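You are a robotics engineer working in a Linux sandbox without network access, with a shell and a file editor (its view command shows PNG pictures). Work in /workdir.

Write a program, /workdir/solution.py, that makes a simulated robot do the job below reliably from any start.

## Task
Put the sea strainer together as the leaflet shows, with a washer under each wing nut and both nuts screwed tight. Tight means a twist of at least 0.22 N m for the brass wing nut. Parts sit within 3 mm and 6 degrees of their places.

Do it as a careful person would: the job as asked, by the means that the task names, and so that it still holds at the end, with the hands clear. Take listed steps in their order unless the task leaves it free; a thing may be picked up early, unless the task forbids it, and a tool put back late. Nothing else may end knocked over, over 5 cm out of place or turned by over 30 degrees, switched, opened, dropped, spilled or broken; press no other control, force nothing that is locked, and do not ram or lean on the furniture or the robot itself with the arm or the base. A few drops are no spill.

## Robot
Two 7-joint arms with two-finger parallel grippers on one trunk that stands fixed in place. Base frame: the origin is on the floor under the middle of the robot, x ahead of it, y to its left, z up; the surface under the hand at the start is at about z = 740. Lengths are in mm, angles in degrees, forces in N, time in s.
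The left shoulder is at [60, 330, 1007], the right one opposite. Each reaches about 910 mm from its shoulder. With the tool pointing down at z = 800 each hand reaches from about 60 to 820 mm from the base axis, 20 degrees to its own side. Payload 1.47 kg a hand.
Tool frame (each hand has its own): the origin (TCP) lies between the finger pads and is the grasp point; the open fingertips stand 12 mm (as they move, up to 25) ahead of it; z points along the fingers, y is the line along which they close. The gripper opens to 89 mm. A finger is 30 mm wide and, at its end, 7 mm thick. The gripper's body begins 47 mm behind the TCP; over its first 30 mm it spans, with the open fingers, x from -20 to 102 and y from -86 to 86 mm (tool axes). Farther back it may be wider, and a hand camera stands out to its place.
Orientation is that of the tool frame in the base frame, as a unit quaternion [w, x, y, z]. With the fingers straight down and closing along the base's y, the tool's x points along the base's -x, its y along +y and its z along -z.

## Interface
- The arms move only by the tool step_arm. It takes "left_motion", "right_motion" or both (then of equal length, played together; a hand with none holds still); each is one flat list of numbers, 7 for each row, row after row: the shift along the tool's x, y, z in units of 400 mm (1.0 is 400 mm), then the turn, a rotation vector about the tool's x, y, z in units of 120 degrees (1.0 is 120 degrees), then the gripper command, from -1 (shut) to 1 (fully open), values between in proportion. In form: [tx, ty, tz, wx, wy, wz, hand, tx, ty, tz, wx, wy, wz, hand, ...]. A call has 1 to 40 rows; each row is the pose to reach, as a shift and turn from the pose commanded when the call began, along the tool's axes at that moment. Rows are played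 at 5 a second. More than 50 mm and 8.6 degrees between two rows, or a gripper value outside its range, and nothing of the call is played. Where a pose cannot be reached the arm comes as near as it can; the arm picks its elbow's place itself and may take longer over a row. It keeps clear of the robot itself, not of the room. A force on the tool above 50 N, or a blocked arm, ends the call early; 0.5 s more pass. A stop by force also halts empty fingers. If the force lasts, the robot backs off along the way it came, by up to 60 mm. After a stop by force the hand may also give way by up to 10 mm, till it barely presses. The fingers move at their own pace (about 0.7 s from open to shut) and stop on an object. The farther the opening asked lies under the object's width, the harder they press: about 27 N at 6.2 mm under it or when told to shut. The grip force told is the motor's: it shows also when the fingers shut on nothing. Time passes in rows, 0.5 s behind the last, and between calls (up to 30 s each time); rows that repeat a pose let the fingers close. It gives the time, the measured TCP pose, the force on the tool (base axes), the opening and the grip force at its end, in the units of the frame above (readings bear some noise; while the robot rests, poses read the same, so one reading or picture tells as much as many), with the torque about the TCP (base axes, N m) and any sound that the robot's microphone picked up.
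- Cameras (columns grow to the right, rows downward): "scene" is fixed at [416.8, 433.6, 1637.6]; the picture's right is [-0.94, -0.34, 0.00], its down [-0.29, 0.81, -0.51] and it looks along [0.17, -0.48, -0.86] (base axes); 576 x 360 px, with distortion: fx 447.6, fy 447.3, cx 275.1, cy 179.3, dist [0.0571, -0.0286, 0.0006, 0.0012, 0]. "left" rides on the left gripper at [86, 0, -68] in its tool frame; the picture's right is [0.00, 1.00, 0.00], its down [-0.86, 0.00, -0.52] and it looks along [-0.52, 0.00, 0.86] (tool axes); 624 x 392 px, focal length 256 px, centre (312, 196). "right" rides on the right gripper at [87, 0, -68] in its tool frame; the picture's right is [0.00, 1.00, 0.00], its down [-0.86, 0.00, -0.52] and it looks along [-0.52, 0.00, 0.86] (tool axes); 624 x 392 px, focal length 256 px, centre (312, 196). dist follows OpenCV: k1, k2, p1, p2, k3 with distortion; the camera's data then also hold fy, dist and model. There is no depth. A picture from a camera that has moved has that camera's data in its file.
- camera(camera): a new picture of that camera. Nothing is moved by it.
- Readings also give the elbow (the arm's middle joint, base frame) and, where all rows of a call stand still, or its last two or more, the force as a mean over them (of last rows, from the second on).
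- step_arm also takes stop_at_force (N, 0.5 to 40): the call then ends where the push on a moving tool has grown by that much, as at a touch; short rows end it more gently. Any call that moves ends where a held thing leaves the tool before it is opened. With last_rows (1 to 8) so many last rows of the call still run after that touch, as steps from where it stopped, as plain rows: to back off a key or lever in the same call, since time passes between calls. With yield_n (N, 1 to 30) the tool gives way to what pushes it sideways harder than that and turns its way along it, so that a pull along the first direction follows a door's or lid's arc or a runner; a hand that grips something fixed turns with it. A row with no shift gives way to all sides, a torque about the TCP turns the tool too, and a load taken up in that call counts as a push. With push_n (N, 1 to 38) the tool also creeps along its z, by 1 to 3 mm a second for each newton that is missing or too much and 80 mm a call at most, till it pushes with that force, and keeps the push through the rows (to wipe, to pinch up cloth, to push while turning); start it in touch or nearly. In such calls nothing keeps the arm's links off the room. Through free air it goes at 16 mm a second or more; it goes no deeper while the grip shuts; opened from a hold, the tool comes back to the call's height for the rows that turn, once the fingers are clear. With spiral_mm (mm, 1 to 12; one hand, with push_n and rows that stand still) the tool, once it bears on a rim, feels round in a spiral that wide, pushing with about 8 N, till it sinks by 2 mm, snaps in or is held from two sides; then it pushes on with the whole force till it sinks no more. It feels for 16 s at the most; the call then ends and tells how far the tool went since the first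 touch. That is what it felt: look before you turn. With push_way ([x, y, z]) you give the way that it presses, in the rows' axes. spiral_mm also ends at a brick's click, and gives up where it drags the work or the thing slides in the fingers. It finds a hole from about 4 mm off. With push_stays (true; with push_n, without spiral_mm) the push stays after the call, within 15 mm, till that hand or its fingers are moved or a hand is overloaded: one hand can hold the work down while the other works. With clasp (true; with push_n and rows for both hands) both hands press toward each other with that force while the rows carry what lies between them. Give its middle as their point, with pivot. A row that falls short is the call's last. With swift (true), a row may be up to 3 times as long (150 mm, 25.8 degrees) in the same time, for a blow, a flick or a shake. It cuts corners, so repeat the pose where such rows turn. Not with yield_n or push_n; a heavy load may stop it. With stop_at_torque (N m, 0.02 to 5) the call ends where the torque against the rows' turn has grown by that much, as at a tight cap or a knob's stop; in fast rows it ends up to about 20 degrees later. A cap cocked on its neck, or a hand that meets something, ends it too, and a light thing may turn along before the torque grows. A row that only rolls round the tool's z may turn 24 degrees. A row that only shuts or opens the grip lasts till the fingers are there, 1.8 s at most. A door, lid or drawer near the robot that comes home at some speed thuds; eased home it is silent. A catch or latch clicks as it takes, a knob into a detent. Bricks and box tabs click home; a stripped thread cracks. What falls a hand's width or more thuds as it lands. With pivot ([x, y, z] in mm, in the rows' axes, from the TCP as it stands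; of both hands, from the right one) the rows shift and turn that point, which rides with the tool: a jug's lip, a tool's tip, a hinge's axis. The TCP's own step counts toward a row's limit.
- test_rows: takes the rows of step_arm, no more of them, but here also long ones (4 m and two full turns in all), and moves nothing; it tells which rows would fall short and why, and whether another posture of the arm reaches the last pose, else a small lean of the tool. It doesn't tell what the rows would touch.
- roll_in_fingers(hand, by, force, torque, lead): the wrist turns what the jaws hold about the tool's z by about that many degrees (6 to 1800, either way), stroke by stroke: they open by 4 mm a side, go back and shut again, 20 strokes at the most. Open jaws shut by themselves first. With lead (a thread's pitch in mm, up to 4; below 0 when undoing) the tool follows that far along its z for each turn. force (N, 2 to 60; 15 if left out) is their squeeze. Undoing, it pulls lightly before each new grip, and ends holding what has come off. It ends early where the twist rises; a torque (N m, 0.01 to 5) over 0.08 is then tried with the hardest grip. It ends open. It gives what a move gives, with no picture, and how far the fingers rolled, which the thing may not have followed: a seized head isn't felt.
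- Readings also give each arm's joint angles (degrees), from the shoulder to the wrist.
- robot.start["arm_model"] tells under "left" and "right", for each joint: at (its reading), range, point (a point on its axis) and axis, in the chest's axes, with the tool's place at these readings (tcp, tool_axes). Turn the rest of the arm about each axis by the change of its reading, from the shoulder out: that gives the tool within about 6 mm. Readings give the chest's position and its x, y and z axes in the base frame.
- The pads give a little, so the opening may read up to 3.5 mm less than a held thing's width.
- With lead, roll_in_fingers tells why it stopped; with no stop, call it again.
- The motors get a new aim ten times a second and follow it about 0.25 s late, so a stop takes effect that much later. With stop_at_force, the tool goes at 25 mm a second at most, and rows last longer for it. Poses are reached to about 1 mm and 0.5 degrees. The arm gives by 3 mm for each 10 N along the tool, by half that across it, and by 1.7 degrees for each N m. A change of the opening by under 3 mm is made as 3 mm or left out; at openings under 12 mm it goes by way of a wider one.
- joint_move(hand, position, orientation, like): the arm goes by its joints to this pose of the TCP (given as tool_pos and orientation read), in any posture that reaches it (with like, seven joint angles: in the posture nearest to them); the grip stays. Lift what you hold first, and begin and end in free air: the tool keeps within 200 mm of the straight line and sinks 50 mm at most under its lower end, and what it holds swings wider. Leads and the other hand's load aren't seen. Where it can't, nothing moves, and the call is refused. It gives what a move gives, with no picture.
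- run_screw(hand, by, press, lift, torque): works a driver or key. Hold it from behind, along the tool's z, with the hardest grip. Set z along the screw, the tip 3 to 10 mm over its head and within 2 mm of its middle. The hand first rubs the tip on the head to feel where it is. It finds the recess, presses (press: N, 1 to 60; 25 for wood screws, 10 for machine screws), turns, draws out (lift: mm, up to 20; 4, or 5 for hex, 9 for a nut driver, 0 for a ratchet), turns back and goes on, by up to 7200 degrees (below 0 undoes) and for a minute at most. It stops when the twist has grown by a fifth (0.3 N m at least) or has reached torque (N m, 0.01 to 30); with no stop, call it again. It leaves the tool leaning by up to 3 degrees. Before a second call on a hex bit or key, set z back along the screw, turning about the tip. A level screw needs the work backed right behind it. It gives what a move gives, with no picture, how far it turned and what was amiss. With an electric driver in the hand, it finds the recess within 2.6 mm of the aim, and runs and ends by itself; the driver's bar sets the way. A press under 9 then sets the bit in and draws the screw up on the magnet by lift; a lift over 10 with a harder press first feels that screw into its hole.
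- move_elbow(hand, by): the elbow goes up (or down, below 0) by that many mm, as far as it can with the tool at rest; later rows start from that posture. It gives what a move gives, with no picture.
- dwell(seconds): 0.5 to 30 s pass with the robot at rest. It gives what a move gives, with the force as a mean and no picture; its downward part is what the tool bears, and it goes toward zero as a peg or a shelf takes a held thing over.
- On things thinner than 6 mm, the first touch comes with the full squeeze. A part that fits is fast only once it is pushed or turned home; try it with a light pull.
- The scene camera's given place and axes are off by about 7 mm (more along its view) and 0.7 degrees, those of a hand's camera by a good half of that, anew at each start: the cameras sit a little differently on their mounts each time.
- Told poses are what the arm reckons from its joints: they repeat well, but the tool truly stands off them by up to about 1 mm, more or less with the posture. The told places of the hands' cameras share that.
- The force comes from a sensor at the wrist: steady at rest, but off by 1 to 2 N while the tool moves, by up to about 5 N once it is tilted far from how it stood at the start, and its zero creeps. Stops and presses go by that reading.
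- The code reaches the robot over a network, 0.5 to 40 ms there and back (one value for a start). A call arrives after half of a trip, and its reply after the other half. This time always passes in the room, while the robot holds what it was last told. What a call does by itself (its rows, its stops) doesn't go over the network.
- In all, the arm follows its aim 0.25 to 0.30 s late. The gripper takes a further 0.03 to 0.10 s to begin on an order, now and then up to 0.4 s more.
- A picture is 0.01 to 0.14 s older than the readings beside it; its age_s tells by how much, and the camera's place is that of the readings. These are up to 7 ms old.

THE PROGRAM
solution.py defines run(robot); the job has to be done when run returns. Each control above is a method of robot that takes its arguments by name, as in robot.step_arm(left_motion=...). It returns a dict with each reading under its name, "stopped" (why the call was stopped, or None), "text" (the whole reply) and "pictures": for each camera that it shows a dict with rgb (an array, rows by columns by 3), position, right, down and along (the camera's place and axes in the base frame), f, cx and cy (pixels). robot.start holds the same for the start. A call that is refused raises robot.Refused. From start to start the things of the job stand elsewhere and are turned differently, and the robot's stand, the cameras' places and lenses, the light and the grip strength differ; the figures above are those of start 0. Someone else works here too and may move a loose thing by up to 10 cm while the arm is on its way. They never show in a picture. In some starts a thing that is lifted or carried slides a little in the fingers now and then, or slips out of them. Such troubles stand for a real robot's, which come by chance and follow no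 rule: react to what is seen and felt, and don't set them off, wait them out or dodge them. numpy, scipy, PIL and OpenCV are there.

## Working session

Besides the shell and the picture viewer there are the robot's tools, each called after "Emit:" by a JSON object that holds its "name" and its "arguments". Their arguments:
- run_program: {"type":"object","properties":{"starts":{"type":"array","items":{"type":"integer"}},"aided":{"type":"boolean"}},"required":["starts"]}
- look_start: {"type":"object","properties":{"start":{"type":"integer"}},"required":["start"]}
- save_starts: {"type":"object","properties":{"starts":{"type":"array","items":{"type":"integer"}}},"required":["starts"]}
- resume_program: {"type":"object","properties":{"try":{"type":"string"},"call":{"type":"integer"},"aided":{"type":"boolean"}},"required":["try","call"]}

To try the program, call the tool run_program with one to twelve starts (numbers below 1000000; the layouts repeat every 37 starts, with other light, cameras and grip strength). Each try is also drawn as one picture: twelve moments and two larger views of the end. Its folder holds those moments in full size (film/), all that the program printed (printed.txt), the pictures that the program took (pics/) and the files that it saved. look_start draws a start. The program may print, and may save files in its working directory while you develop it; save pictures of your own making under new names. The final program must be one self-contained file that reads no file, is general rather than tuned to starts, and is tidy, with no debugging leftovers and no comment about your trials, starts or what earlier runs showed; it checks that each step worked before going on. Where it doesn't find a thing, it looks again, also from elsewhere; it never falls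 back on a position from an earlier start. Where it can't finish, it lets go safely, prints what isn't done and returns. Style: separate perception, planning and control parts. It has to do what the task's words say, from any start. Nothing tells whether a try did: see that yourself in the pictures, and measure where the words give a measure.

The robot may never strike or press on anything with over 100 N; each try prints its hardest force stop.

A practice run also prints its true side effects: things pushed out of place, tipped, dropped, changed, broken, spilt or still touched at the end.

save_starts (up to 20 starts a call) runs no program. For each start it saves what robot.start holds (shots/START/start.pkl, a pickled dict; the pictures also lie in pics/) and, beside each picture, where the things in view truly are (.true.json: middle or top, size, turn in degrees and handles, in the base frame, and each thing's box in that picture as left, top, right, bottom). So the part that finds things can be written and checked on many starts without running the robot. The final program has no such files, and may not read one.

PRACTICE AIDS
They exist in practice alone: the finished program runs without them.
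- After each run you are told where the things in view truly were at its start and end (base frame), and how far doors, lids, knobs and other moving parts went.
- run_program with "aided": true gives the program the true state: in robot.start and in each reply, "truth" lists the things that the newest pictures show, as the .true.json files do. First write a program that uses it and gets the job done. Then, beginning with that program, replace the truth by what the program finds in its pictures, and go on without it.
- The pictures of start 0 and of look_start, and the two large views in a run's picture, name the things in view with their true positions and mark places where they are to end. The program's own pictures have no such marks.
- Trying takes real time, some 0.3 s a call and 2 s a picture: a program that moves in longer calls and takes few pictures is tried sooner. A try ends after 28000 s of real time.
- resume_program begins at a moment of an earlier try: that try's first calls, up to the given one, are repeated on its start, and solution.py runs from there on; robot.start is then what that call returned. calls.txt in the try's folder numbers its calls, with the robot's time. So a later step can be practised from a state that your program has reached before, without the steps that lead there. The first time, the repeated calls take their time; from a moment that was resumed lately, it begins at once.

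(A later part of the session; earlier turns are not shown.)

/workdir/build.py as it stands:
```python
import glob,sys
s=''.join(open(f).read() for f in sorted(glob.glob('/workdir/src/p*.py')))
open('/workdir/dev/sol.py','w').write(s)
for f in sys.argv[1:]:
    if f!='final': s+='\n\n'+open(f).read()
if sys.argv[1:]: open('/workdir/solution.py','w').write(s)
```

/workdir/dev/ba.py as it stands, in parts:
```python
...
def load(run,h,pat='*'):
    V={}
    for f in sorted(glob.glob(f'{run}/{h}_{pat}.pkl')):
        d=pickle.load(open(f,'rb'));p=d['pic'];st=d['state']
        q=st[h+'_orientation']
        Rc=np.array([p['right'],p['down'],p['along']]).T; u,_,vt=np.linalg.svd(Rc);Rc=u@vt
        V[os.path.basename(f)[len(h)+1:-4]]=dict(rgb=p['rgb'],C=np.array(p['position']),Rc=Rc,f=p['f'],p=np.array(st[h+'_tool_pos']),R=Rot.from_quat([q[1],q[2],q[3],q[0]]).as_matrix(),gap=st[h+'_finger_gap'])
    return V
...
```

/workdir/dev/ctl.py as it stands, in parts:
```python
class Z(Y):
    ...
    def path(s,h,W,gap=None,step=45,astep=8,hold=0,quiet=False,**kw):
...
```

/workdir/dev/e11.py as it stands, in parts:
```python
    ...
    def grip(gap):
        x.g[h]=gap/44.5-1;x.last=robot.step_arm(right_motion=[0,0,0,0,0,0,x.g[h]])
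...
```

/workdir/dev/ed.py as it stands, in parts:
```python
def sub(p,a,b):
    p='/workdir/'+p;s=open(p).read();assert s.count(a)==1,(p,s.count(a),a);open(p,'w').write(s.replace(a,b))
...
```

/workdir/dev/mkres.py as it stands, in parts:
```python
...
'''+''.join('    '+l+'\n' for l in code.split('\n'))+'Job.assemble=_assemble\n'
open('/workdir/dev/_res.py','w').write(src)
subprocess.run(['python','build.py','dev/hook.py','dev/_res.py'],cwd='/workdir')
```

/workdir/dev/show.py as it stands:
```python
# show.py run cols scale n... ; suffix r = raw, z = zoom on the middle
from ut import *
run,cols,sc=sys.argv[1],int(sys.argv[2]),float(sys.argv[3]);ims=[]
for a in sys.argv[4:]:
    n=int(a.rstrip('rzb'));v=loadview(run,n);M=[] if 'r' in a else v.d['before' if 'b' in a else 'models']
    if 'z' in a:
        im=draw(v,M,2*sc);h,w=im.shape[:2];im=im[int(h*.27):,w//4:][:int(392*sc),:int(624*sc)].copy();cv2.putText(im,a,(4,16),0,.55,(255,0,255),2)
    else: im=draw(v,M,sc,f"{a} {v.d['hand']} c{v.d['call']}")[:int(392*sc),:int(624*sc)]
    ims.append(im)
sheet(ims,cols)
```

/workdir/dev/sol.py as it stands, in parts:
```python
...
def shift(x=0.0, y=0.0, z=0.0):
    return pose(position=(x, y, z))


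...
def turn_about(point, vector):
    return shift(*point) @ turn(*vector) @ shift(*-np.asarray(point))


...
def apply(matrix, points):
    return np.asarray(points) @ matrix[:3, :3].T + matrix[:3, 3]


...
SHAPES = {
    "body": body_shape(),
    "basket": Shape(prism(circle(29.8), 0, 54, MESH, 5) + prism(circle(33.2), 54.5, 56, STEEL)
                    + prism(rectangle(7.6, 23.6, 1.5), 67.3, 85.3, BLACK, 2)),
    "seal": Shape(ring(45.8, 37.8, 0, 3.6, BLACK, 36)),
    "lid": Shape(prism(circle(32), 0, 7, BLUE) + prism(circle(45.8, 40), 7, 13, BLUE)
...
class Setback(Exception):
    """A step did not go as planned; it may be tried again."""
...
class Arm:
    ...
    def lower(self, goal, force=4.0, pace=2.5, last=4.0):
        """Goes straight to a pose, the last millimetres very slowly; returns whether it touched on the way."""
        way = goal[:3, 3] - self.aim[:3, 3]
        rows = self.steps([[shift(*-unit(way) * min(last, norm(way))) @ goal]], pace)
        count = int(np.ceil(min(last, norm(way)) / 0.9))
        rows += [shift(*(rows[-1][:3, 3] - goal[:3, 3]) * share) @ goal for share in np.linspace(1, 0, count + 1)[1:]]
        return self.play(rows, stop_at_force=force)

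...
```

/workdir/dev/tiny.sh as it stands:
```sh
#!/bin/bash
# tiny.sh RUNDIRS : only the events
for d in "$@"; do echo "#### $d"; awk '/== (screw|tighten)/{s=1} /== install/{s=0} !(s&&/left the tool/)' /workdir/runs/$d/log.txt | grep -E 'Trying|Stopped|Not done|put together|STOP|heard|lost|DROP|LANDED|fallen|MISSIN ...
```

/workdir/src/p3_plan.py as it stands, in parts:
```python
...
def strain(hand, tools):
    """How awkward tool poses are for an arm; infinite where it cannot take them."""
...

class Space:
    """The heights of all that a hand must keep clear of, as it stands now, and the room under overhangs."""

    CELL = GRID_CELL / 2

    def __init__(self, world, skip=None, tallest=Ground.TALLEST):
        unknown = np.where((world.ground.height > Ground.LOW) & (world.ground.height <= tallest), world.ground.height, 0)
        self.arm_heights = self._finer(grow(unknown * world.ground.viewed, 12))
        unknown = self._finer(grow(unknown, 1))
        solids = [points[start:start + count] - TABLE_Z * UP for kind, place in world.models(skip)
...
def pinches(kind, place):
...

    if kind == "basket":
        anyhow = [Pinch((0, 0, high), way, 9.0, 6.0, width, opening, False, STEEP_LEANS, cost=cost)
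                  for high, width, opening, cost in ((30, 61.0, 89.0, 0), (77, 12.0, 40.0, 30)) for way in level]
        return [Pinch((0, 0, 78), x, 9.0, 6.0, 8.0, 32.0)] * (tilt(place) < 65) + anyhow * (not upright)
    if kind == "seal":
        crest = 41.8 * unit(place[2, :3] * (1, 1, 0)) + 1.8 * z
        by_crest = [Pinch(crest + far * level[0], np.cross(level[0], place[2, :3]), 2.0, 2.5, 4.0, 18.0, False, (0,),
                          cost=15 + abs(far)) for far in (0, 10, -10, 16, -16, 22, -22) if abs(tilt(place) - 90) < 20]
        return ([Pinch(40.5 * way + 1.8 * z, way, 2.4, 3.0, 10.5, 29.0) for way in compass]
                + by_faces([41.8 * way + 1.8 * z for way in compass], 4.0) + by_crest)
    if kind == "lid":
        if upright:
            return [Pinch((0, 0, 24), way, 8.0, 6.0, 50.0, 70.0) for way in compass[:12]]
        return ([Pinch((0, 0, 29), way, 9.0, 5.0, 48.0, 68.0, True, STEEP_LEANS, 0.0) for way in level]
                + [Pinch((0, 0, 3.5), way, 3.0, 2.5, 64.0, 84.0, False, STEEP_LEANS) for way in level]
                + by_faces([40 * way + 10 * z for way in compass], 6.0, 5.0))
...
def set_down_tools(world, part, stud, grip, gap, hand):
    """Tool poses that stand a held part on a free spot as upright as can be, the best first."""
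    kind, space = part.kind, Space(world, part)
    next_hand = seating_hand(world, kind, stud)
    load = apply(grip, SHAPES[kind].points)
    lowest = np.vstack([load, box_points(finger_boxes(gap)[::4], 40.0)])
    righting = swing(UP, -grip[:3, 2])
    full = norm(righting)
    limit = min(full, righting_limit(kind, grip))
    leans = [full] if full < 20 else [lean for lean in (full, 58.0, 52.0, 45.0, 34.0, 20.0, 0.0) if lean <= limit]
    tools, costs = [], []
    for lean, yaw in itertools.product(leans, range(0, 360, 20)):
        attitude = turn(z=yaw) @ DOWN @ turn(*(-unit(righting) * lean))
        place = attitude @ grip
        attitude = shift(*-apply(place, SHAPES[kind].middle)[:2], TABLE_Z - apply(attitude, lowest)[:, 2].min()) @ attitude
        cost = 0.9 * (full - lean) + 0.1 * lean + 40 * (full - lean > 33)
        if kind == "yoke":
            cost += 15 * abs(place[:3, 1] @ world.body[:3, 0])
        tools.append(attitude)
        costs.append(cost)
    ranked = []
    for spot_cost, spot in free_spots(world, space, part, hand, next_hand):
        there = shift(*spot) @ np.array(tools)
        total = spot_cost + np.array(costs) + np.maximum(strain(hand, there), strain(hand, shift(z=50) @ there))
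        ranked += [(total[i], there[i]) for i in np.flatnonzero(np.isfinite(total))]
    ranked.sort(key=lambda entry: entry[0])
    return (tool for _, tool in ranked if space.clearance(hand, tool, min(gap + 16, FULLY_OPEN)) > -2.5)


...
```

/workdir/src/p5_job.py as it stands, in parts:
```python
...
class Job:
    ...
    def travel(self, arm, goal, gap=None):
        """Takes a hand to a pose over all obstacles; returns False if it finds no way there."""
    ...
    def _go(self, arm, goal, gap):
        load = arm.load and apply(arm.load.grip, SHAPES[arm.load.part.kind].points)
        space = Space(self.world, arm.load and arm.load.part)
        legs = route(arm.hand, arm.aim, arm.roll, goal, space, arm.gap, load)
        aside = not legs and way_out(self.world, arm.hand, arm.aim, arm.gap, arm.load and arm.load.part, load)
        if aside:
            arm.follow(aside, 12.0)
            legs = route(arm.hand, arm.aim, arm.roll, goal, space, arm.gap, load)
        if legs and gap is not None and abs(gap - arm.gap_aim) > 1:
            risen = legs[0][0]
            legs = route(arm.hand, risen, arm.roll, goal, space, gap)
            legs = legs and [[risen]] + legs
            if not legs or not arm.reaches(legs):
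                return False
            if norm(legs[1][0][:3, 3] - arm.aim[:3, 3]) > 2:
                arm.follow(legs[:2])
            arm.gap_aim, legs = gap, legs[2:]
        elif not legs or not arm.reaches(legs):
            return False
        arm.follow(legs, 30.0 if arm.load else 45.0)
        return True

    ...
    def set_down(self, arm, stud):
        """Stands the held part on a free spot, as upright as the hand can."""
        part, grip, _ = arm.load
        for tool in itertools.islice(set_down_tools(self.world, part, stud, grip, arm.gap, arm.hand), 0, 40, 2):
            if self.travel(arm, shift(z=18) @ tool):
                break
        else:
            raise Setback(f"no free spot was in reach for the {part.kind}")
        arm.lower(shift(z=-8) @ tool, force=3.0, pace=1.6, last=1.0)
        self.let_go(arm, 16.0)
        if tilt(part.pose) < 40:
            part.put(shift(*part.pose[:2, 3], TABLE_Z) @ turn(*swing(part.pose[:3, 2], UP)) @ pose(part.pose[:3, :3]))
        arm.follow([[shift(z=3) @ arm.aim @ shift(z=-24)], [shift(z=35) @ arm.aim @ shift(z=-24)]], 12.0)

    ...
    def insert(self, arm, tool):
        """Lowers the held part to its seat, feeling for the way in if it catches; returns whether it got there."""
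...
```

```bash
cd /workdir; dev/tiny.sh 038_start150 038_start151 038_start152 038_start146; grep -n -A40 "LANDED seal" runs/038_start151/log.txt | cut -c1-220;  grep -n -A40 "LANDED seal" runs/038_start152/log.txt | cut -c1-220
```

```text
#### 038_start150
[30] <basket> [53] <seal> [67] DROP seal at [ -1.9 56.5 130.2]
Trying again: dropped on purpose.
[68] lost seal v17 [566.9 16. 881.6]
[72] LANDED seal v18 [(array([-1.4, 62.1, 45. ]), 90, 173.0)]
[82] fallen seal [18, 19, 20, 21] 0.89 [567. 22.3 784.4] tl90 | err[-1. 0.3 -0.6] tl90
Not done: the yoke is not in its place; the lid is not in its place; the nut is not in its place; the nut is not in its place; the washer is not in its place; the washer 
[125] == end clock 182.2
[125] == end rss 289
#### 038_start151
[33] <basket> [56] <seal> [70] DROP seal at [-10.1 36.5 136.8]
Trying again: dropped on purpose.
[71] lost seal v18 [558.4 46.7 888.7]
[75] LANDED seal v19 [(array([-2.6, 58.6, 54. ]), 93, 65.0)]
[85] fallen seal [19, 20, 21, 22] 0.92 [566.5 69.8 793.2] tl86 | err[-0.5 0.8 -0.8] tl93
[98] STOP stopped in row 14 (right hand): the force on the tool passed its limit at 68 N (the readings are from after the stop)
Trying again: the right arm was stopped: stopped in row 14 (right hand): the force on the tool passed its limit at 68 N (the readings are from after the stop).
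[107] lost seal v26 [ 472.8 -207.7 764.9]
Not done: the yoke is not in its place; the lid is not in its place; the nut is not in its place; the nut is not in its place; the washer is not in its place; the washer 
[130] == end clock 187.3
[130] == end rss 302
#### 038_start152
[32] <basket> [53] <seal> Trying again: a finger met something over the seal.
[78] DROP seal at [ -7. 55.2 131.1]
Trying again: dropped on purpose.
[79] lost seal v19 [662.5 -35. 883.2]
[83] LANDED seal v20 [(array([ 3. , 61.7, 45. ]), 80, 166.0)]
[94] fallen seal [20, 21, 22, 23] 0.90 [673.5 -27.6 784.1] tl80 | err[ 0.5 0.4 -0.9] tl80
Trying again: a finger met something over the seal.
Trying again: a finger met something over the seal.
[111] study seal
[121] fallen seal [28, 29, 30] 0.90 [673.4 -27.7 784.4] tl80 | err[ 0.4 0.3 -0.6] tl80
Trying again: a finger met something over the seal.
Trying again: a finger met something over the seal.
[142] lost seal v35 [673.7 -27.9 785.5]
[154] fallen seal [36, 37, 38, 39] 0.86 [672.5 -30.7 783.7] tl81 | err[ 0.5 0.3 -1.3] tl81
Not done: the yoke is not in its place; the lid is not in its place; the nut is not in its place; the nut is not in its place; the washer is not in its place; the washer 
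[202] == end clock 302.4
[202] == end rss 299
#### 038_start146
[31] <basket> [52] <seal> [69] DROP seal at [-12.1 59.9 122.6]
Trying again: dropped on purpose.
[70] lost seal v17 [557.9 120. 874. ]
[74] LANDED seal v18 [(array([-3. , 59.6, 45. ]), 90, -177.0)]
[79] study seal
[82] lost seal v20 [948.6 589.4 740.1]
[88] fallen seal [20, 21, 22] NONE
[101] fallen seal [23, 24, 25, 26] NONE
[116] fallen seal [23, 24, 25, 26, 27, 28, 29, 30] 0.88 [567.6 120.7 785.2] tl90 | err[0.6 0.7 0.2] tl90
Not done: the yoke is not in its place; the lid is not in its place; the nut is not in its place; the nut is not in its place; the washer is not in its place; the washer 
[158] == end clock 240.9
[158] == end rss 345
33:[75] LANDED seal v19 [(array([-2.6, 58.6, 54. ]), 93, 65.0)]
34-[85]   fallen seal [19, 20, 21, 22] 0.92 [566.5  69.8 793.2] tl86 | err[-0.5  0.8 -0.8] tl93
35-[87]   hover True 105.0 right [530.6  87.7 815. ] hd156 ln9 w4 c190
36-[90]   hover True 52.0 right [530.5  87.8 814.6] hd156 ln9 w4 c189
37-[91] take v24 right [530.9  88.  816.2] hd156 ln9 DETOUR w4 e0 c190 sc0.86 [566.6  69.9 794.3] tl86 | err[-0.4  0.9  0.3] tl93
38-[94]   closed 5.3 20.9 z 816.2 F [-0.7 -1.3  0.7]
39-[96]   held v25 0.94/0.6 slid [ -0.2  -0.  -18.1] [-1.1 34.1  1.8] [565.4 112.8 896.5] tl85 | err[-1.6  3.8 18.5] tl95
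40-[98]     STOP stopped in row 14 (right hand): the force on the tool passed its limit at 68 N (the readings are from after the stop); the commanded pose is now the measured one
41-Trying again: the right arm was stopped: stopped in row 14 (right hand): the force on the tool passed its limit at 68 N (the readings are from after the stop); the commanded pose is now the measured one.
42-[101]   let_go [ 486.2 -172.9  772.3] hd80 ln45 gap 8.4 F [ 0.6  1.5 -2. ]
43-[106]   hover True 105.0 right [ 465.9 -246.6  789.3] hd170 ln2 w10 c12
44-[107]   lost seal v26 [ 472.8 -207.7  764.9]
45-[109]   hover True 52.0 right [ 509.  -131.9  765.3] hd180 ln0 w10 c0
46-[110] take v27 right [ 509.3 -131.6  765.3] hd-180 ln0 seats w10 e0 c0 sc0.96 [ 509.2 -172.2  742. ] tl0 | err[0.2 0.8 0. ] tl0
47-[113]   closed 10.4 21.7 z 764.6 F [0.2 0.3 0.5]
48-[115]   held v28 0.96/0.8 slid [-0.5 -0.1  0.5] [-0.3 -0.1 -0.5] [ 508.4 -171.7  758.3] tl1 | err[-0.6  0.3 -0.7] tl0
49-[118]   held v29 0.94/0.8 slid [ 0.1  0.1 -0.2] [-0.1  0.  -1.2] [570.2  10.7 868.6] tl0 | err[-0.8  0.7 -1.4] tl0
50-[121]   insert True [550.8  46.3 849.1] hd-152 ln0 off [ 0.1  0.3 -0.8] F [0.2 0.2 0.3] gap 10.4
51-[121]   let_go [550.9  46.6 848.3] hd-152 ln0 gap 10.4 F [0.2 0.2 0.3]
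52-[125]   on_seat v30 0.89/0.8 [0.3 0.9 0.1] [569.6  11.5 821.9] tl0 | err[-0.4  0.5 -0.1] tl0
53-[128]   on_seat v31 0.89/0.9 [0.5 0.9 0.1] [570.1  10.9 821.7] tl1 | err[ 0.1 -0.1 -0.3] tl0
54-Not done: the yoke is not in its place; the lid is not in its place; the nut is not in its place; the nut is not in its place; the washer is not in its place; the washer is not in its place; a wing nut is not tight; a
55-[130] == end clock 187.3 real 169 cpu 36
56-[130] == end rss 302
36:[83] LANDED seal v20 [(array([ 3. , 61.7, 45. ]), 80, 166.0)]
37-[94]   fallen seal [20, 21, 22, 23] 0.90 [673.5 -27.6 784.1] tl80 | err[ 0.5  0.4 -0.9] tl80
38-[96]   hover True 105.0 left [634.9 -16.1 805.1] hd157 ln13 w4 c217
39-[99]   hover True 52.0 left [635.6 -18.6 816.2] hd158 ln10 w4 c219
40-[100] take v25 left [636.  -18.9 817.2] hd158 ln10 DETOUR w4 e0 c219 sc0.87 [673.7 -28.  785.4] tl80 | err[0.7 0.  0.4] tl80
41-Trying again: a finger met something over the seal.
42-[105]   hover True 105.0 left [636.  -18.9 817.2] hd158 ln10 w4 c249
43-[108]   hover True 52.0 left [635.9 -18.8 817.3] hd158 ln10 w4 c249
44-[109] take v27 left [636.1 -18.9 817.7] hd158 ln10 DETOUR w4 e0 c249 sc0.87 [673.7 -27.9 785.4] tl80 | err[0.7 0.1 0.4] tl80
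45-Trying again: a finger met something over the seal.
46-[111]   study seal
47-[121]   fallen seal [28, 29, 30] 0.90 [673.4 -27.7 784.4] tl80 | err[ 0.4  0.3 -0.6] tl80
48-[123]   hover True 105.0 left [635.3 -14.  800.4] hd156 ln13 w4 c217
49-[126]   hover True 52.0 left [635.4 -14.1 800.7] hd156 ln13 w4 c214
50-[127] take v32 left [635.5 -14.2 801.3] hd156 ln13 DETOUR w4 e0 c214 sc0.90 [673.7 -27.8 785.5] tl80 | err[0.7 0.2 0.5] tl80
51-Trying again: a finger met something over the seal.
52-[132]   hover True 105.0 left [635.5 -14.2 801.3] hd156 ln13 w4 c244
53-[135]   hover True 52.0 left [635.4 -14.3 800.3] hd156 ln13 w4 c244
54-[136] take v34 left [635.6 -14.4 800.4] hd156 ln13 DETOUR w4 e0 c244 sc0.87 [673.7 -27.9 785.5] tl80 | err[0.7 0.1 0.5] tl80
55-Trying again: a finger met something over the seal.
56-[141]   hover True 105.0 left [635.6 -14.4 800.4] hd156 ln13 w4 c274
57-[142]   lost seal v35 [673.7 -27.9 785.5]
58-[154]   fallen seal [36, 37, 38, 39] 0.86 [672.5 -30.7 783.7] tl81 | err[ 0.5  0.3 -1.3] tl81
59-[157]   untwist left [ 19.3 -50.2 -25.7 135.3 -19.5  91.7 134.1] -> [-23.6 -43.1   0.7 135.9   0.3  87.3 109.3]
60-[159]   hover True 105.0 right [634.1 -25.5 815.6] hd165 ln9 w4 c281
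61-[162]   hover True 52.0 right [634.5 -25.9 818.2] hd164 ln9 w4 c448
62-[165]   hover True 52.0 right [637.7 -28.4 827.3] hd165 ln13 w4 c221
63-[166] take v42 right [638.  -28.5 828. ] hd165 ln13 DETOUR w4 e0 c220 sc0.83 [672.1 -30.3 785.5] tl80 | err[0.1 0.7 0.5] tl81
64-[169]   closed 5.2 26.7 z 827.5 F [-0.4 -0.3 -0.1]
65-[171]   held v43 0.96/0.8 slid [-0.3  0.2  0.5] [ 0.5 -0.4  0.4] [671.7   9.1 846.9] tl79 | err[-0.3  0.1 -0.1] tl80
66-[174]   let_go [472.5 -91.  800.6] hd-100 ln45 gap 5.2 F [-0.4 -0.8 -0.3]
67-[178]   hover True 105.0 right [458.2  -7.4 795.6] hd172 ln8 w10 c18
68-[181]   hover True 52.0 right [458.7 -94.2 765.3] hd165 ln0 w10 c0
69-[182] take v45 right [459.5 -95.5 765.5] hd165 ln1 seats w10 e0 c0 sc0.95 [469.6 -56.2 742.6] tl1 | err[-0.4 -0.2  0.6] tl0
70-[185]   closed 10.4 28.3 z 765.1 F [-0.7 -0.8 -0.2]
71-[187]   held v46 0.96/0.8 slid [-0.8 -0.4  0.2] [0.3 0.5 1.6] [468.7 -55.5 758.6] tl1 | err[-0.3  0.5 -0.4] tl1
72-[190]   held v47 0.95/0.8 slid [-0.1  0.3  0.5] [ 0.  -0.1  0.5] [670.1 -88.8 869.1] tl0 | err[ 0.1  1.2 -0.9] tl1
73-[193]   insert True [ 651.7 -126.2  849.3] hd152 ln1 off [ 0.5  0.  -0.6] F [-1.  -1.1 -0.2] gap 10.4
74-[193]   let_go [ 652.2 -126.2  848.7] hd152 ln1 gap 10.4 F [-1.  -1.1 -0.2]
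75-[197]   on_seat v48 0.87/0.8 [ 0.5 -0.9 -0. ] [670.3 -90.7 821.7] tl0 | err[ 0.3  0.3 -0.3] tl0
76-[200]   on_seat v49 0.89/0.9 [ 0.5 -0.8  0.3] [670.5 -91.1 821.9] tl1 | err[ 0.5 -0.1 -0.1] tl0
```

```bash
cd /workdir; sed -n 92,104p runs/038_start151/calls.txt | cut -c1-200; cd dev; python show.py 038_start151 2 1.2 24 25 26 27
```

```text
92 129.1 s step_arm
93 134.7 s step_arm
94 135.8 s step_arm
95 141.7 s step_arm
96 141.8 s camera
97 142.2 s test_rows
98 145.3 s step_arm
99 145.3 s test_rows
100 146.9 s step_arm
101 151.3 s step_arm
102 152.4 s step_arm
103 154.2 s step_arm
104 154.7 s test_rows
```

View /workdir/v/m.png

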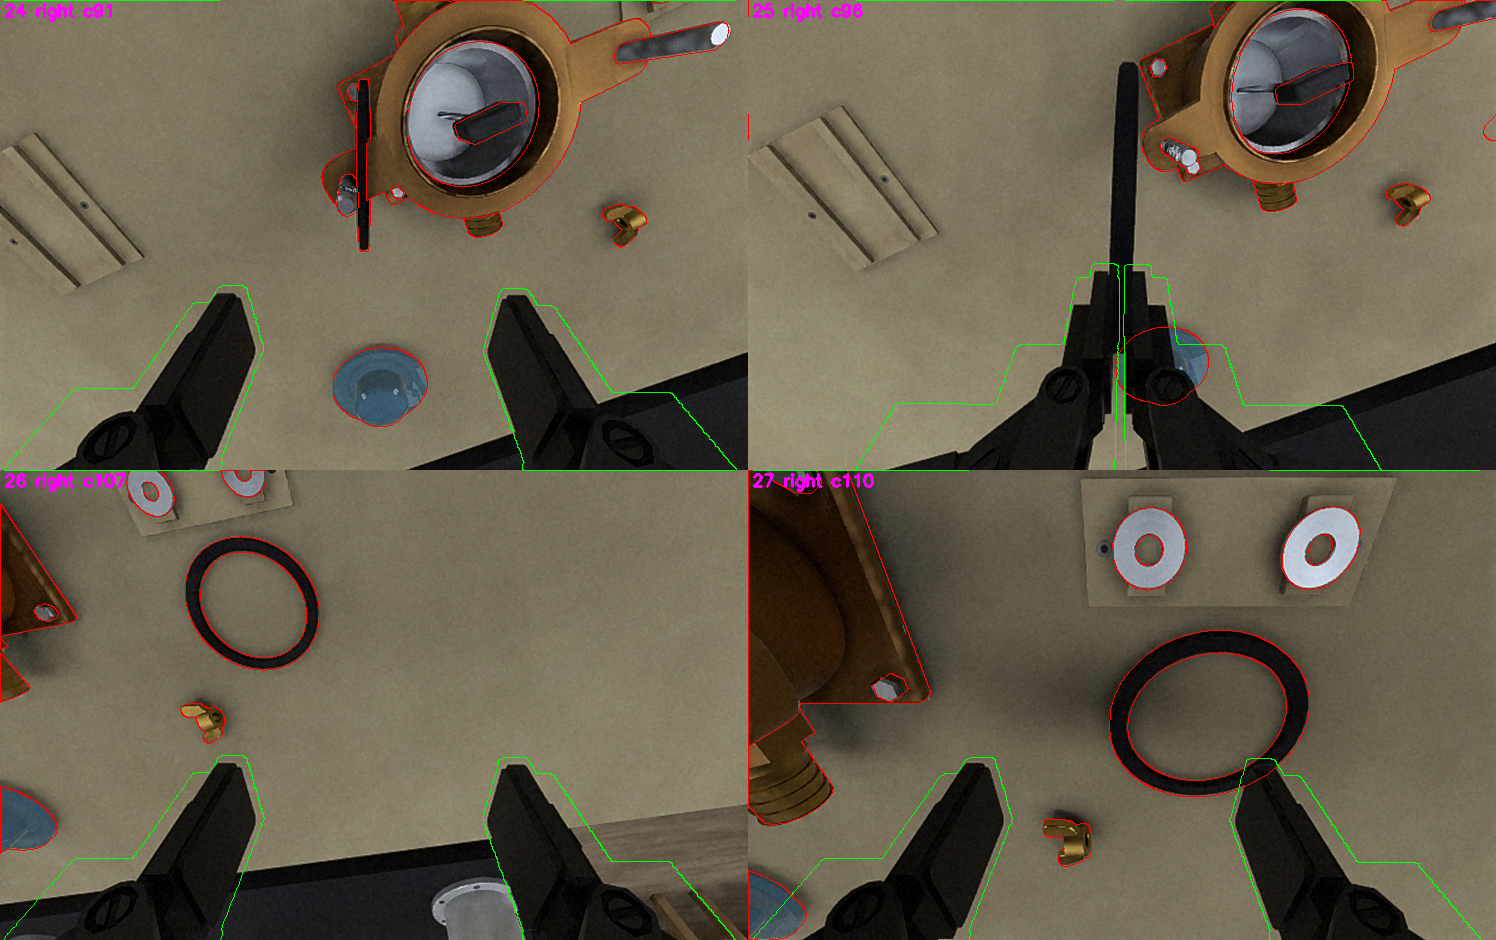

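```bash
cd /workdir; cat > /tmp/e4.py <<'E'
import sys; sys.path.insert(0,'/workdir/dev')
from ed import *
P='src/p5_job.py'
sub(P,'''        load = arm.load and apply(arm.load.grip, SHAPES[arm.load.part.kind].points)
        space = Space(self.world, arm.load and arm.load.part)
''','''        load = arm.load and load_points(arm.load.part.kind, arm.load.grip)
        space = Space(self.world, arm.load and arm.load.part)
''')
sub(P,'''            if self.travel(arm, shift(z=18) @ tool):
                break
        else:
            raise Setback(f"no free spot was in reach for the {part.kind}")
        arm.lower(shift(z=-8) @ tool, force=3.0, pace=1.6, last=1.0)
''','''            if self.travel(arm, shift(z=45) @ tool):
                break
        else:
            raise Setback(f"no free spot was in reach for the {part.kind}")
        if not arm.lower(shift(z=14) @ tool, pace=4.5, last=1.0):
            arm.lower(shift(z=-8) @ tool, force=3.0, pace=1.6, last=1.0)
''')
P='src/p3_plan.py'
sub(P,'''class Space:
''','''def load_points(kind, grip):
    """Points on a held part, in the tool's frame, and where it may swing to if it is held by its faces."""
    pads = (0, 0, 20.0)
    swings = (0, 30, -30, 60, -60) if abs(grip[1, 2]) > 0.7 else (0,)
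    return np.vstack([apply(turn_about(pads, (0, angle, 0)) @ grip, SHAPES[kind].points) for angle in swings])


class Space:
''')
sub(P,"cost=15 + abs(far))","cost=10 + 0.3 * abs(far))")
sub(P,"np.maximum(strain(hand, there), strain(hand, shift(z=50) @ there))","np.maximum(strain(hand, there), strain(hand, shift(z=60) @ there))")
E
python /tmp/e4.py; python build.py; cat dev/mkres.py; grep -n "" runs/037_start150/log.txt | sed -n 28,40p | cut -c1-200;  grep -n "take" runs/038_start1{50,46}/log.txt | cut -c1-200
```

```text
# mkres.py RUN view 'statements using job'  -> solution.py that restores the world as of that view
from ut import *
import base64,zlib,subprocess
run,n,code=sys.argv[1],int(sys.argv[2]),sys.argv[3]
w=rebuild(run,n)
cams={}
for i in range(n,-1,-1):
    d=pickle.load(open(f'{rundir(run)}/w{i:03d}.pkl','rb'));cams.setdefault(d['hand'],(d['corr'],d['tint']))
st=dict(body=w.body,leaflet=w.leaflet,parts=[(p.kind,p.pose) for p in w.parts],g=(w.ground.height,w.ground.viewed,w.ground.bare_looks,w.ground.marked_looks,w.ground.leaflet),cams=cams)
b=base64.b64encode(zlib.compress(pickle.dumps(st))).decode()
src=f'''
def _init(s,robot):
    import base64,zlib
    st=_pk.loads(zlib.decompress(base64.b64decode("{b}")))
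    s.world=w=World();s.tight=set();w.body=st['body'];w.body_rating=1;w.leaflet=st['leaflet']
    s.arms={{h:Arm(robot,h,w.cameras[h]) for h in HANDS}}
    for h,a in s.arms.items():
        a.gap_aim=a.gap;a.camera.correction,a.camera.table_colour=st['cams'][h];a.camera.calibrated=True
    g=w.ground;g.height,g.viewed,g.bare_looks,g.marked_looks,g.leaflet=st['g']
    for p,(k,P) in zip(w.parts,st['parts']):
        if P is None: continue
        p.put(P,0.9)
        for stud in ((1,-1) if k in ('nut','washer') else (None,)):
            if w.near_seat(p,stud): p.state,p.stud=SEATED,stud
Job.__init__=_init
def _assemble(job):
'''+''.join('    '+l+'\n' for l in code.split('\n'))+'Job.assemble=_assemble\n'
open('/workdir/dev/_res.py','w').write(src)
subprocess.run(['python','build.py','dev/hook.py','dev/_res.py'],cwd='/workdir')
28:[64]   held v17 0.92/0.8 slid [0.3 0.8 0.7] [-0.8 -0.4 -1.4] [559.9 275.2 761.7] tl5 | err[-1.1 -0.8 -1.3] tl5
29:[67] DROP seal at [ -2.5  55.1 130. ]
30:Trying again: dropped on purpose.
31:[68]   lost seal v17 [566.7  15.5 882.4]
32:[72] LANDED seal v18 [(array([-0.4, 57.1, 45. ]), 79, -148.0)]
33:[82]   fallen seal [18, 19, 20, 21] 0.89 [568.   16.7 783.8] tl79 | err[-1.  -0.3 -1.2] tl79
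34:[82]   study seal
35:[92]   fallen seal [22, 23, 24] 0.87 [567.9  16.8 783.4] tl79 | err[-1.1 -0.2 -1.6] tl79
36:[92]   study seal
37:[102]   fallen seal [25, 26, 27] 0.88 [568.   16.7 783.2] tl79 | err[-1.  -0.3 -1.8] tl79
38:[102]   lost seal v27 [568.   16.7 783.2]
39:Trying again: no hand got a good way to the seal.
40:[115]   fallen seal [28, 29, 30, 31] 0.89 [567.8  16.8 783.7] tl79 | err[-1.2 -0.2 -1.3] tl79
runs/038_start150/log.txt:16:[38] take v11 left [605.7 138.3 834.5] hd164 ln1 seats w8 e0 c0 sc0.78 [606.4 138.4 783.1] tl1 | err[-0.6  0.4  0.1] tl0 dyaw0.4
runs/038_start150/log.txt:26:[59] take v16 left [592.5 297.2 771.6] hd120 ln5 seats w10 e0 c1 sc0.90 [559.6 276.8 745.9] tl5 | err[-1.4 -0.2 -1.1] tl6
runs/038_start150/log.txt:36:[88] take v23 left [530.2  27.8 820.7] hd171 ln1 DETOUR w4 e0 c186 sc0.78 [567.2  23.1 785.9] tl89 | err[-0.8  1.1  0.9] tl90
runs/038_start150/log.txt:42:[104] take v26 left [433.3 127.5 765.2] hd105 ln0 seats w10 e0 c0 sc0.91 [472.2 138.  742.1] tl0 | err[-0.8  1.   0.1] tl0
runs/038_start146/log.txt:16:[37] take v11 right [479.5 103.9 834.8] hd-164 ln1 seats w8 e0 c1 sc0.80 [480.8 104.1 783.4] tl1 | err[-0.2  0.1  0.4] tl0 dyaw-0.4
runs/038_start146/log.txt:27:[61] take v16 left [576.7 239.4 765.3] hd-75 ln0 seats w10 e0 c0 sc0.93 [537.6 229.  742.3] tl0 | err[-0.4  0.   0.3] tl0
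runs/038_start146/log.txt:41:[122] take v32 left [606.4 122.9 819.6] hd-176 ln1 DETOUR w4 e0 c211 sc0.84 [568.6 120.7 785.9] tl89 | err[1.6 0.7 0.9] tl90
runs/038_start146/log.txt:47:[138] take v35 left [368.5  -6.5 765.2] hd180 ln0 seats w10 e0 c0 sc0.96 [368.5 -47.1 741.9] tl0 | err[-0.5  0.9 -0.1] tl0
```

```bash
cd /workdir/dev; python mkres.py 037_start150 21 'job.install("seal")'; sed -n 80,84p ../runs/037_start150/calls.txt
```

```text
80 117.8 s test_rows
81 121.3 s step_arm
82 121.3 s camera
83 125.2 s test_rows
84 129.7 s step_arm
```

Emit:
{"name": "resume_program", "arguments": {"try": "037_start150", "call": 82, "aided": true}}

```text
start 150: the program ran to its end; ended at 184 s after 47 calls; force stops 0; side effects: none; picture: runs/039_start150/film.png
truly, at the start (base frame, mm): strainer basket middle [607.0, 138.0, 783.0], turned -16.0 degrees; lid seal middle [561.0, 277.0, 747.0], turned -85.0 degrees; clear lid middle [377.0, -78.0, 758.0], turned -158.0 degrees; lid yoke middle [663.0, -212.0, 749.0], turned -91.0 degrees; steel washer middle [585.0, -192.0, 749.0], turned -90.0 degrees; steel washer middle [585.0, -248.0, 749.0], turned -90.0 degrees; brass wing nut middle [434.0, 42.0, 749.0], turned 84.0 degrees; brass wing nut middle [397.0, -246.0, 749.0], turned -59.0 degrees
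truly, at the end (base frame, mm): strainer basket middle [570.0, -41.0, 797.0], turned -90.0 degrees; lid seal middle [570.0, -39.0, 822.0], turned -93.0 degrees; clear lid middle [377.0, -78.0, 758.0], turned -158.0 degrees; lid yoke middle [663.0, -212.0, 749.0], turned -91.0 degrees; steel washer middle [585.0, -192.0, 749.0], turned -90.0 degrees; steel washer middle [585.0, -248.0, 749.0], turned -90.0 degrees; brass wing nut middle [434.0, 42.0, 749.0], turned 84.0 degrees; brass wing nut middle [397.0, -246.0, 749.0], turned -59.0 degrees
```

```bash
cd /workdir; cut -c1-200 runs/039_start150/log.txt
```

```text
[0] == install ('seal',) clock 121.3 real 52 cpu 0
[4]   hover True 105.0 left [547.6   5.2 847.7] hd-171 ln0 w4 c196
[7]   hover True 52.0 left [548.4   5.9 849.2] hd-171 ln0 w4 c194
[8] take v1 left [548.8   5.8 849.2] hd-171 ln0 DETOUR w4 e0 c193 sc0.88 [569.2  17.3 785.3] tl79 | err[0.2 0.3 0.3] tl79
[11]   closed 5.1 26.1 z 849.2 F [ 0.1 -0.1  0.1]
[13]   held v2 0.90/0.8 slid [ 0.1 -0.5 -0.3] [-0.6  0.1 -2.3] [568.6  57.9 846.8] tl79 | err[-0.4  0.9 -0.2] tl79
[17]   let_go [470.5  97.3 807.5] hd-160 ln45 gap 5.1 F [-0.2 -0.1 -0.5]
[22]   hover True 105.0 left [446.4 182.9 765.2] hd-141 ln0 w10 c0
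[25]   hover True 52.0 left [452.9 179.5 765.4] hd-150 ln1 w10 c0
[26] take v4 left [453.5 180.  765.4] hd-150 ln1 seats w10 e0 c0 sc0.91 [473.5 144.6 742.5] tl1 | err[-0.5  1.6  0.5] tl0
[29]   closed 10.4 27.8 z 764.8 F [-0.7  0.9  3.2]
[31]   held v5 0.92/0.8 slid [ 0.3 -0.4  1.7] [ 0.3 -0.3 -0.4] [474.  145.4 757.9] tl1 | err[-1.   0.4 -1.1] tl0
[34]   held v6 0.91/0.8 slid [-0.2 -0.3 -0.2] [0.  0.  0.3] [570.1 -38.2 869.7] tl0 | err[-0.9  0.8 -2.3] tl1
[37]   insert True [549.4  -4.4 848.9] hd-150 ln0 off [ 0.1 -0.1 -0.6] F [-0.1  0.   0.3] gap 10.4
[37]   let_go [549.5  -4.5 848.3] hd-150 ln0 gap 10.4 F [-0.1  0.   0.3]
[41]   on_seat v7 0.91/0.7 [-0.1  1.1 -0.5] [569.3 -38.2 821. ] tl0 | err[-0.7  0.8 -1. ] tl0
[45]   on_seat v8 0.88/0.8 [ 0.1  0.9 -0.7] [567.8 -39.4 820.6] tl1 | err[-2.2 -0.4 -1.4] tl0
Not done: the yoke is not in its place; the lid is not in its place; the nut is not in its place; the nut is not in its place; the washer is not in its place; the washer is not in its place; a wing nu
[47] == end clock 184.2 real 93 cpu 7
[47] == end rss 156
```

```bash
cd /workdir; python build.py dev/hook.py
```

```text
(no output)
```

Emit:
{"name": "run_program", "arguments": {"starts": [179,181,183,184,198,191,194,197], "aided": true}}

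```text
start 179: the program ran to its end; ended at 779 s after 568 calls; force stops 0; side effects: none; picture: runs/040_start179/film.png
truly, at the start (base frame, mm): strainer basket middle [503.0, -215.0, 783.0], turned -85.0 degrees; lid seal middle [499.0, 246.0, 742.0], turned -110.0 degrees; clear lid middle [677.0, 34.0, 758.0], turned 36.0 degrees; lid yoke middle [684.0, -249.0, 748.0], turned -92.0 degrees; steel washer middle [585.0, -242.0, 749.0], turned -90.0 degrees; steel washer middle [585.0, -298.0, 749.0], turned -90.0 degrees; brass wing nut middle [542.0, 25.0, 749.0], turned -33.0 degrees; brass wing nut middle [696.0, -74.0, 749.0], turned -146.0 degrees
truly, at the end (base frame, mm): lid seal middle [571.0, -91.0, 822.0], turned 104.0 degrees; clear lid middle [571.0, -91.0, 835.0], turned 21.0 degrees; lid yoke middle [570.0, -91.0, 835.0], turned -90.0 degrees; steel washer middle [571.0, -158.0, 840.0], turned -1.0 degrees; steel washer middle [570.0, -22.0, 840.0], turned 1.0 degrees; brass wing nut middle [570.0, -22.0, 852.0], turned -15.0 degrees; brass wing nut middle [570.0, -158.0, 852.0], turned 29.0 degrees

start 181: the program ran to its end; ended at 739 s after 548 calls; force stops 0; side effects: none; picture: runs/040_start181/film.png
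truly, at the start (base frame, mm): strainer basket middle [538.0, 270.0, 783.0], turned -140.0 degrees; lid seal middle [542.0, 422.0, 747.0], turned -82.0 degrees; clear lid middle [420.0, 102.0, 758.0], turned -136.0 degrees; lid yoke middle [675.0, -56.0, 747.0], turned -72.0 degrees; steel washer middle [585.0, -42.0, 749.0], turned -90.0 degrees; steel washer middle [585.0, -98.0, 749.0], turned -90.0 degrees; brass wing nut middle [541.0, -226.0, 749.0], turned -66.0 degrees; brass wing nut middle [481.0, -145.0, 749.0], turned -7.0 degrees
truly, at the end (base frame, mm): lid seal middle [571.0, 111.0, 822.0], turned -109.0 degrees; clear lid middle [570.0, 110.0, 835.0], turned -119.0 degrees; lid yoke middle [570.0, 110.0, 835.0], turned -91.0 degrees; steel washer middle [569.0, 42.0, 840.0], turned 6.0 degrees; brass wing nut middle [570.0, 42.0, 852.0], turned -103.0 degrees; brass wing nut middle [570.0, 178.0, 852.0], turned 178.0 degrees

start 183: the program ran to its end; ended at 792 s after 571 calls; force stops 0; side effects: none; picture: runs/040_start183/film.png
truly, at the start (base frame, mm): strainer basket middle [481.0, 104.0, 783.0], turned -164.0 degrees; lid seal middle [537.0, 229.0, 742.0], turned -67.0 degrees; clear lid middle [726.0, 83.0, 758.0], turned -120.0 degrees; lid yoke middle [714.0, -150.0, 749.0], turned -60.0 degrees; steel washer middle [594.0, -89.0, 749.0], turned -89.0 degrees; steel washer middle [585.0, -148.0, 749.0], turned -90.0 degrees; brass wing nut middle [475.0, -245.0, 749.0], turned 90.0 degrees; brass wing nut middle [379.0, 64.0, 749.0], turned -19.0 degrees
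truly, at the end (base frame, mm): lid seal middle [571.0, 60.0, 822.0], turned -79.0 degrees; clear lid middle [570.0, 60.0, 835.0], turned -134.0 degrees; lid yoke middle [569.0, 60.0, 835.0], turned -90.0 degrees; steel washer middle [569.0, -8.0, 840.0], turned -156.0 degrees; steel washer middle [570.0, 128.0, 840.0], turned -1.0 degrees; brass wing nut middle [570.0, -8.0, 852.0], turned -31.0 degrees; brass wing nut middle [570.0, 128.0, 852.0], turned -18.0 degrees

start 184: the program ran to its end; ended at 841 s after 623 calls; force stops 0; side effects: none; picture: runs/040_start184/film.png
truly, at the start (base frame, mm): strainer basket middle [648.0, 24.0, 783.0], turned 4.0 degrees; lid seal middle [663.0, 296.0, 742.0], turned -55.0 degrees; clear lid middle [426.0, 157.0, 758.0], turned 89.0 degrees; lid yoke middle [727.0, -118.0, 748.0], turned -116.0 degrees; steel washer middle [585.0, -42.0, 749.0], turned -90.0 degrees; steel washer middle [585.0, -98.0, 749.0], turned -90.0 degrees; brass wing nut middle [409.0, 2.0, 749.0], turned -11.0 degrees; brass wing nut middle [659.0, 169.0, 749.0], turned -23.0 degrees
truly, at the end (base frame, mm): lid seal middle [571.0, 111.0, 822.0], turned -69.0 degrees; clear lid middle [570.0, 110.0, 835.0], turned 73.0 degrees; lid yoke middle [570.0, 109.0, 835.0], turned -90.0 degrees; steel washer middle [569.0, 42.0, 840.0], turned -3.0 degrees; steel washer middle [570.0, 178.0, 840.0], turned -3.0 degrees; brass wing nut middle [570.0, 178.0, 852.0], turned -2.0 degrees; brass wing nut middle [570.0, 42.0, 852.0], turned 170.0 degrees

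start 198: the program ran to its end; ended at 799 s after 568 calls; force stops 0; side effects: none; picture: runs/040_start198/film.png
truly, at the start (base frame, mm): strainer basket middle [410.0, 194.0, 783.0], turned 145.0 degrees; lid seal middle [535.0, 385.0, 747.0], turned -77.0 degrees; clear lid middle [649.0, 205.0, 758.0], turned 35.0 degrees; lid yoke middle [686.0, -79.0, 750.0], turned -89.0 degrees; steel washer middle [581.0, -93.0, 749.0], turned -84.0 degrees; steel washer middle [576.0, -148.0, 749.0], turned -91.0 degrees; brass wing nut middle [705.0, 45.0, 749.0], turned -7.0 degrees; brass wing nut middle [389.0, -177.0, 749.0], turned -75.0 degrees
truly, at the end (base frame, mm): lid seal middle [571.0, 61.0, 822.0], turned -105.0 degrees; clear lid middle [570.0, 60.0, 835.0], turned 21.0 degrees; lid yoke middle [571.0, 61.0, 835.0], turned -90.0 degrees; steel washer middle [570.0, -9.0, 840.0], turned 117.0 degrees; steel washer middle [570.0, 128.0, 840.0], turned 178.0 degrees; brass wing nut middle [570.0, -8.0, 852.0], turned 66.0 degrees; brass wing nut middle [570.0, 128.0, 852.0], turned 14.0 degrees

start 191: the program ran to its end; ended at 799 s after 566 calls; force stops 0; side effects: none; picture: runs/040_start191/film.png
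truly, at the start (base frame, mm): strainer basket middle [444.0, -158.0, 783.0], turned 174.0 degrees; lid seal middle [602.0, 210.0, 742.0], turned -92.0 degrees; clear lid middle [409.0, 139.0, 758.0], turned 137.0 degrees; lid yoke middle [682.0, -113.0, 749.0], turned -88.0 degrees; steel washer middle [585.0, -142.0, 749.0], turned -90.0 degrees; steel washer middle [585.0, -198.0, 749.0], turned -90.0 degrees; brass wing nut middle [541.0, -276.0, 749.0], turned 140.0 degrees; brass wing nut middle [448.0, 30.0, 749.0], turned 175.0 degrees
truly, at the end (base frame, mm): lid seal middle [571.0, 10.0, 822.0], turned -106.0 degrees; clear lid middle [571.0, 10.0, 835.0], turned 135.0 degrees; lid yoke middle [571.0, 10.0, 835.0], turned -90.0 degrees; steel washer middle [570.0, -58.0, 840.0], turned -1.0 degrees; steel washer middle [571.0, 78.0, 840.0], turned 2.0 degrees; brass wing nut middle [570.0, 78.0, 852.0], turned -92.0 degrees; brass wing nut middle [570.0, -58.0, 852.0], turned -55.0 degrees

start 194: the program ran to its end; ended at 777 s after 556 calls; force stops 0; side effects: none; picture: runs/040_start194/film.png
truly, at the start (base frame, mm): strainer basket middle [611.0, 143.0, 783.0], turned -92.0 degrees; lid seal middle [547.0, 289.0, 742.0], turned -69.0 degrees; clear lid middle [732.0, 99.0, 758.0], turned -68.0 degrees; lid yoke middle [716.0, -306.0, 749.0], turned -93.0 degrees; steel washer middle [635.0, -192.0, 749.0], turned -90.0 degrees; steel washer middle [635.0, -247.0, 749.0], turned -90.0 degrees; brass wing nut middle [485.0, 131.0, 749.0], turned 110.0 degrees; brass wing nut middle [839.0, -278.0, 749.0], turned 148.0 degrees
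truly, at the end (base frame, mm): lid seal middle [620.0, -41.0, 822.0], turned 157.0 degrees; clear lid middle [620.0, -40.0, 835.0], turned -85.0 degrees; lid yoke middle [620.0, -41.0, 835.0], turned -90.0 degrees; steel washer middle [621.0, -108.0, 840.0], turned -1.0 degrees; steel washer middle [621.0, 28.0, 840.0], turned 2.0 degrees; brass wing nut middle [620.0, 28.0, 852.0], turned 170.0 degrees; brass wing nut middle [620.0, -108.0, 852.0], turned -133.0 degrees

start 197: the program ran to its end; ended at 754 s after 555 calls; force stops 0; side effects: none; picture: runs/040_start197/film.png
truly, at the start (base frame, mm): strainer basket middle [454.0, 191.0, 783.0], turned 46.0 degrees; lid seal middle [496.0, 364.0, 742.0], turned -114.0 degrees; clear lid middle [636.0, 276.0, 758.0], turned -108.0 degrees; lid yoke middle [675.0, -109.0, 752.0], turned -93.0 degrees; steel washer middle [585.0, -42.0, 749.0], turned -90.0 degrees; steel washer middle [585.0, -98.0, 749.0], turned -90.0 degrees; brass wing nut middle [524.0, -212.0, 749.0], turned 141.0 degrees; brass wing nut middle [497.0, 15.0, 749.0], turned 145.0 degrees
truly, at the end (base frame, mm): lid seal middle [571.0, 110.0, 822.0], turned -145.0 degrees; clear lid middle [569.0, 110.0, 835.0], turned -122.0 degrees; lid yoke middle [569.0, 110.0, 835.0], turned 89.0 degrees; steel washer middle [570.0, 42.0, 840.0], turned -151.0 degrees; steel washer middle [570.0, 178.0, 840.0], turned -1.0 degrees; brass wing nut middle [570.0, 178.0, 852.0], turned -20.0 degrees; brass wing nut middle [570.0, 42.0, 852.0], turned -77.0 degrees
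```

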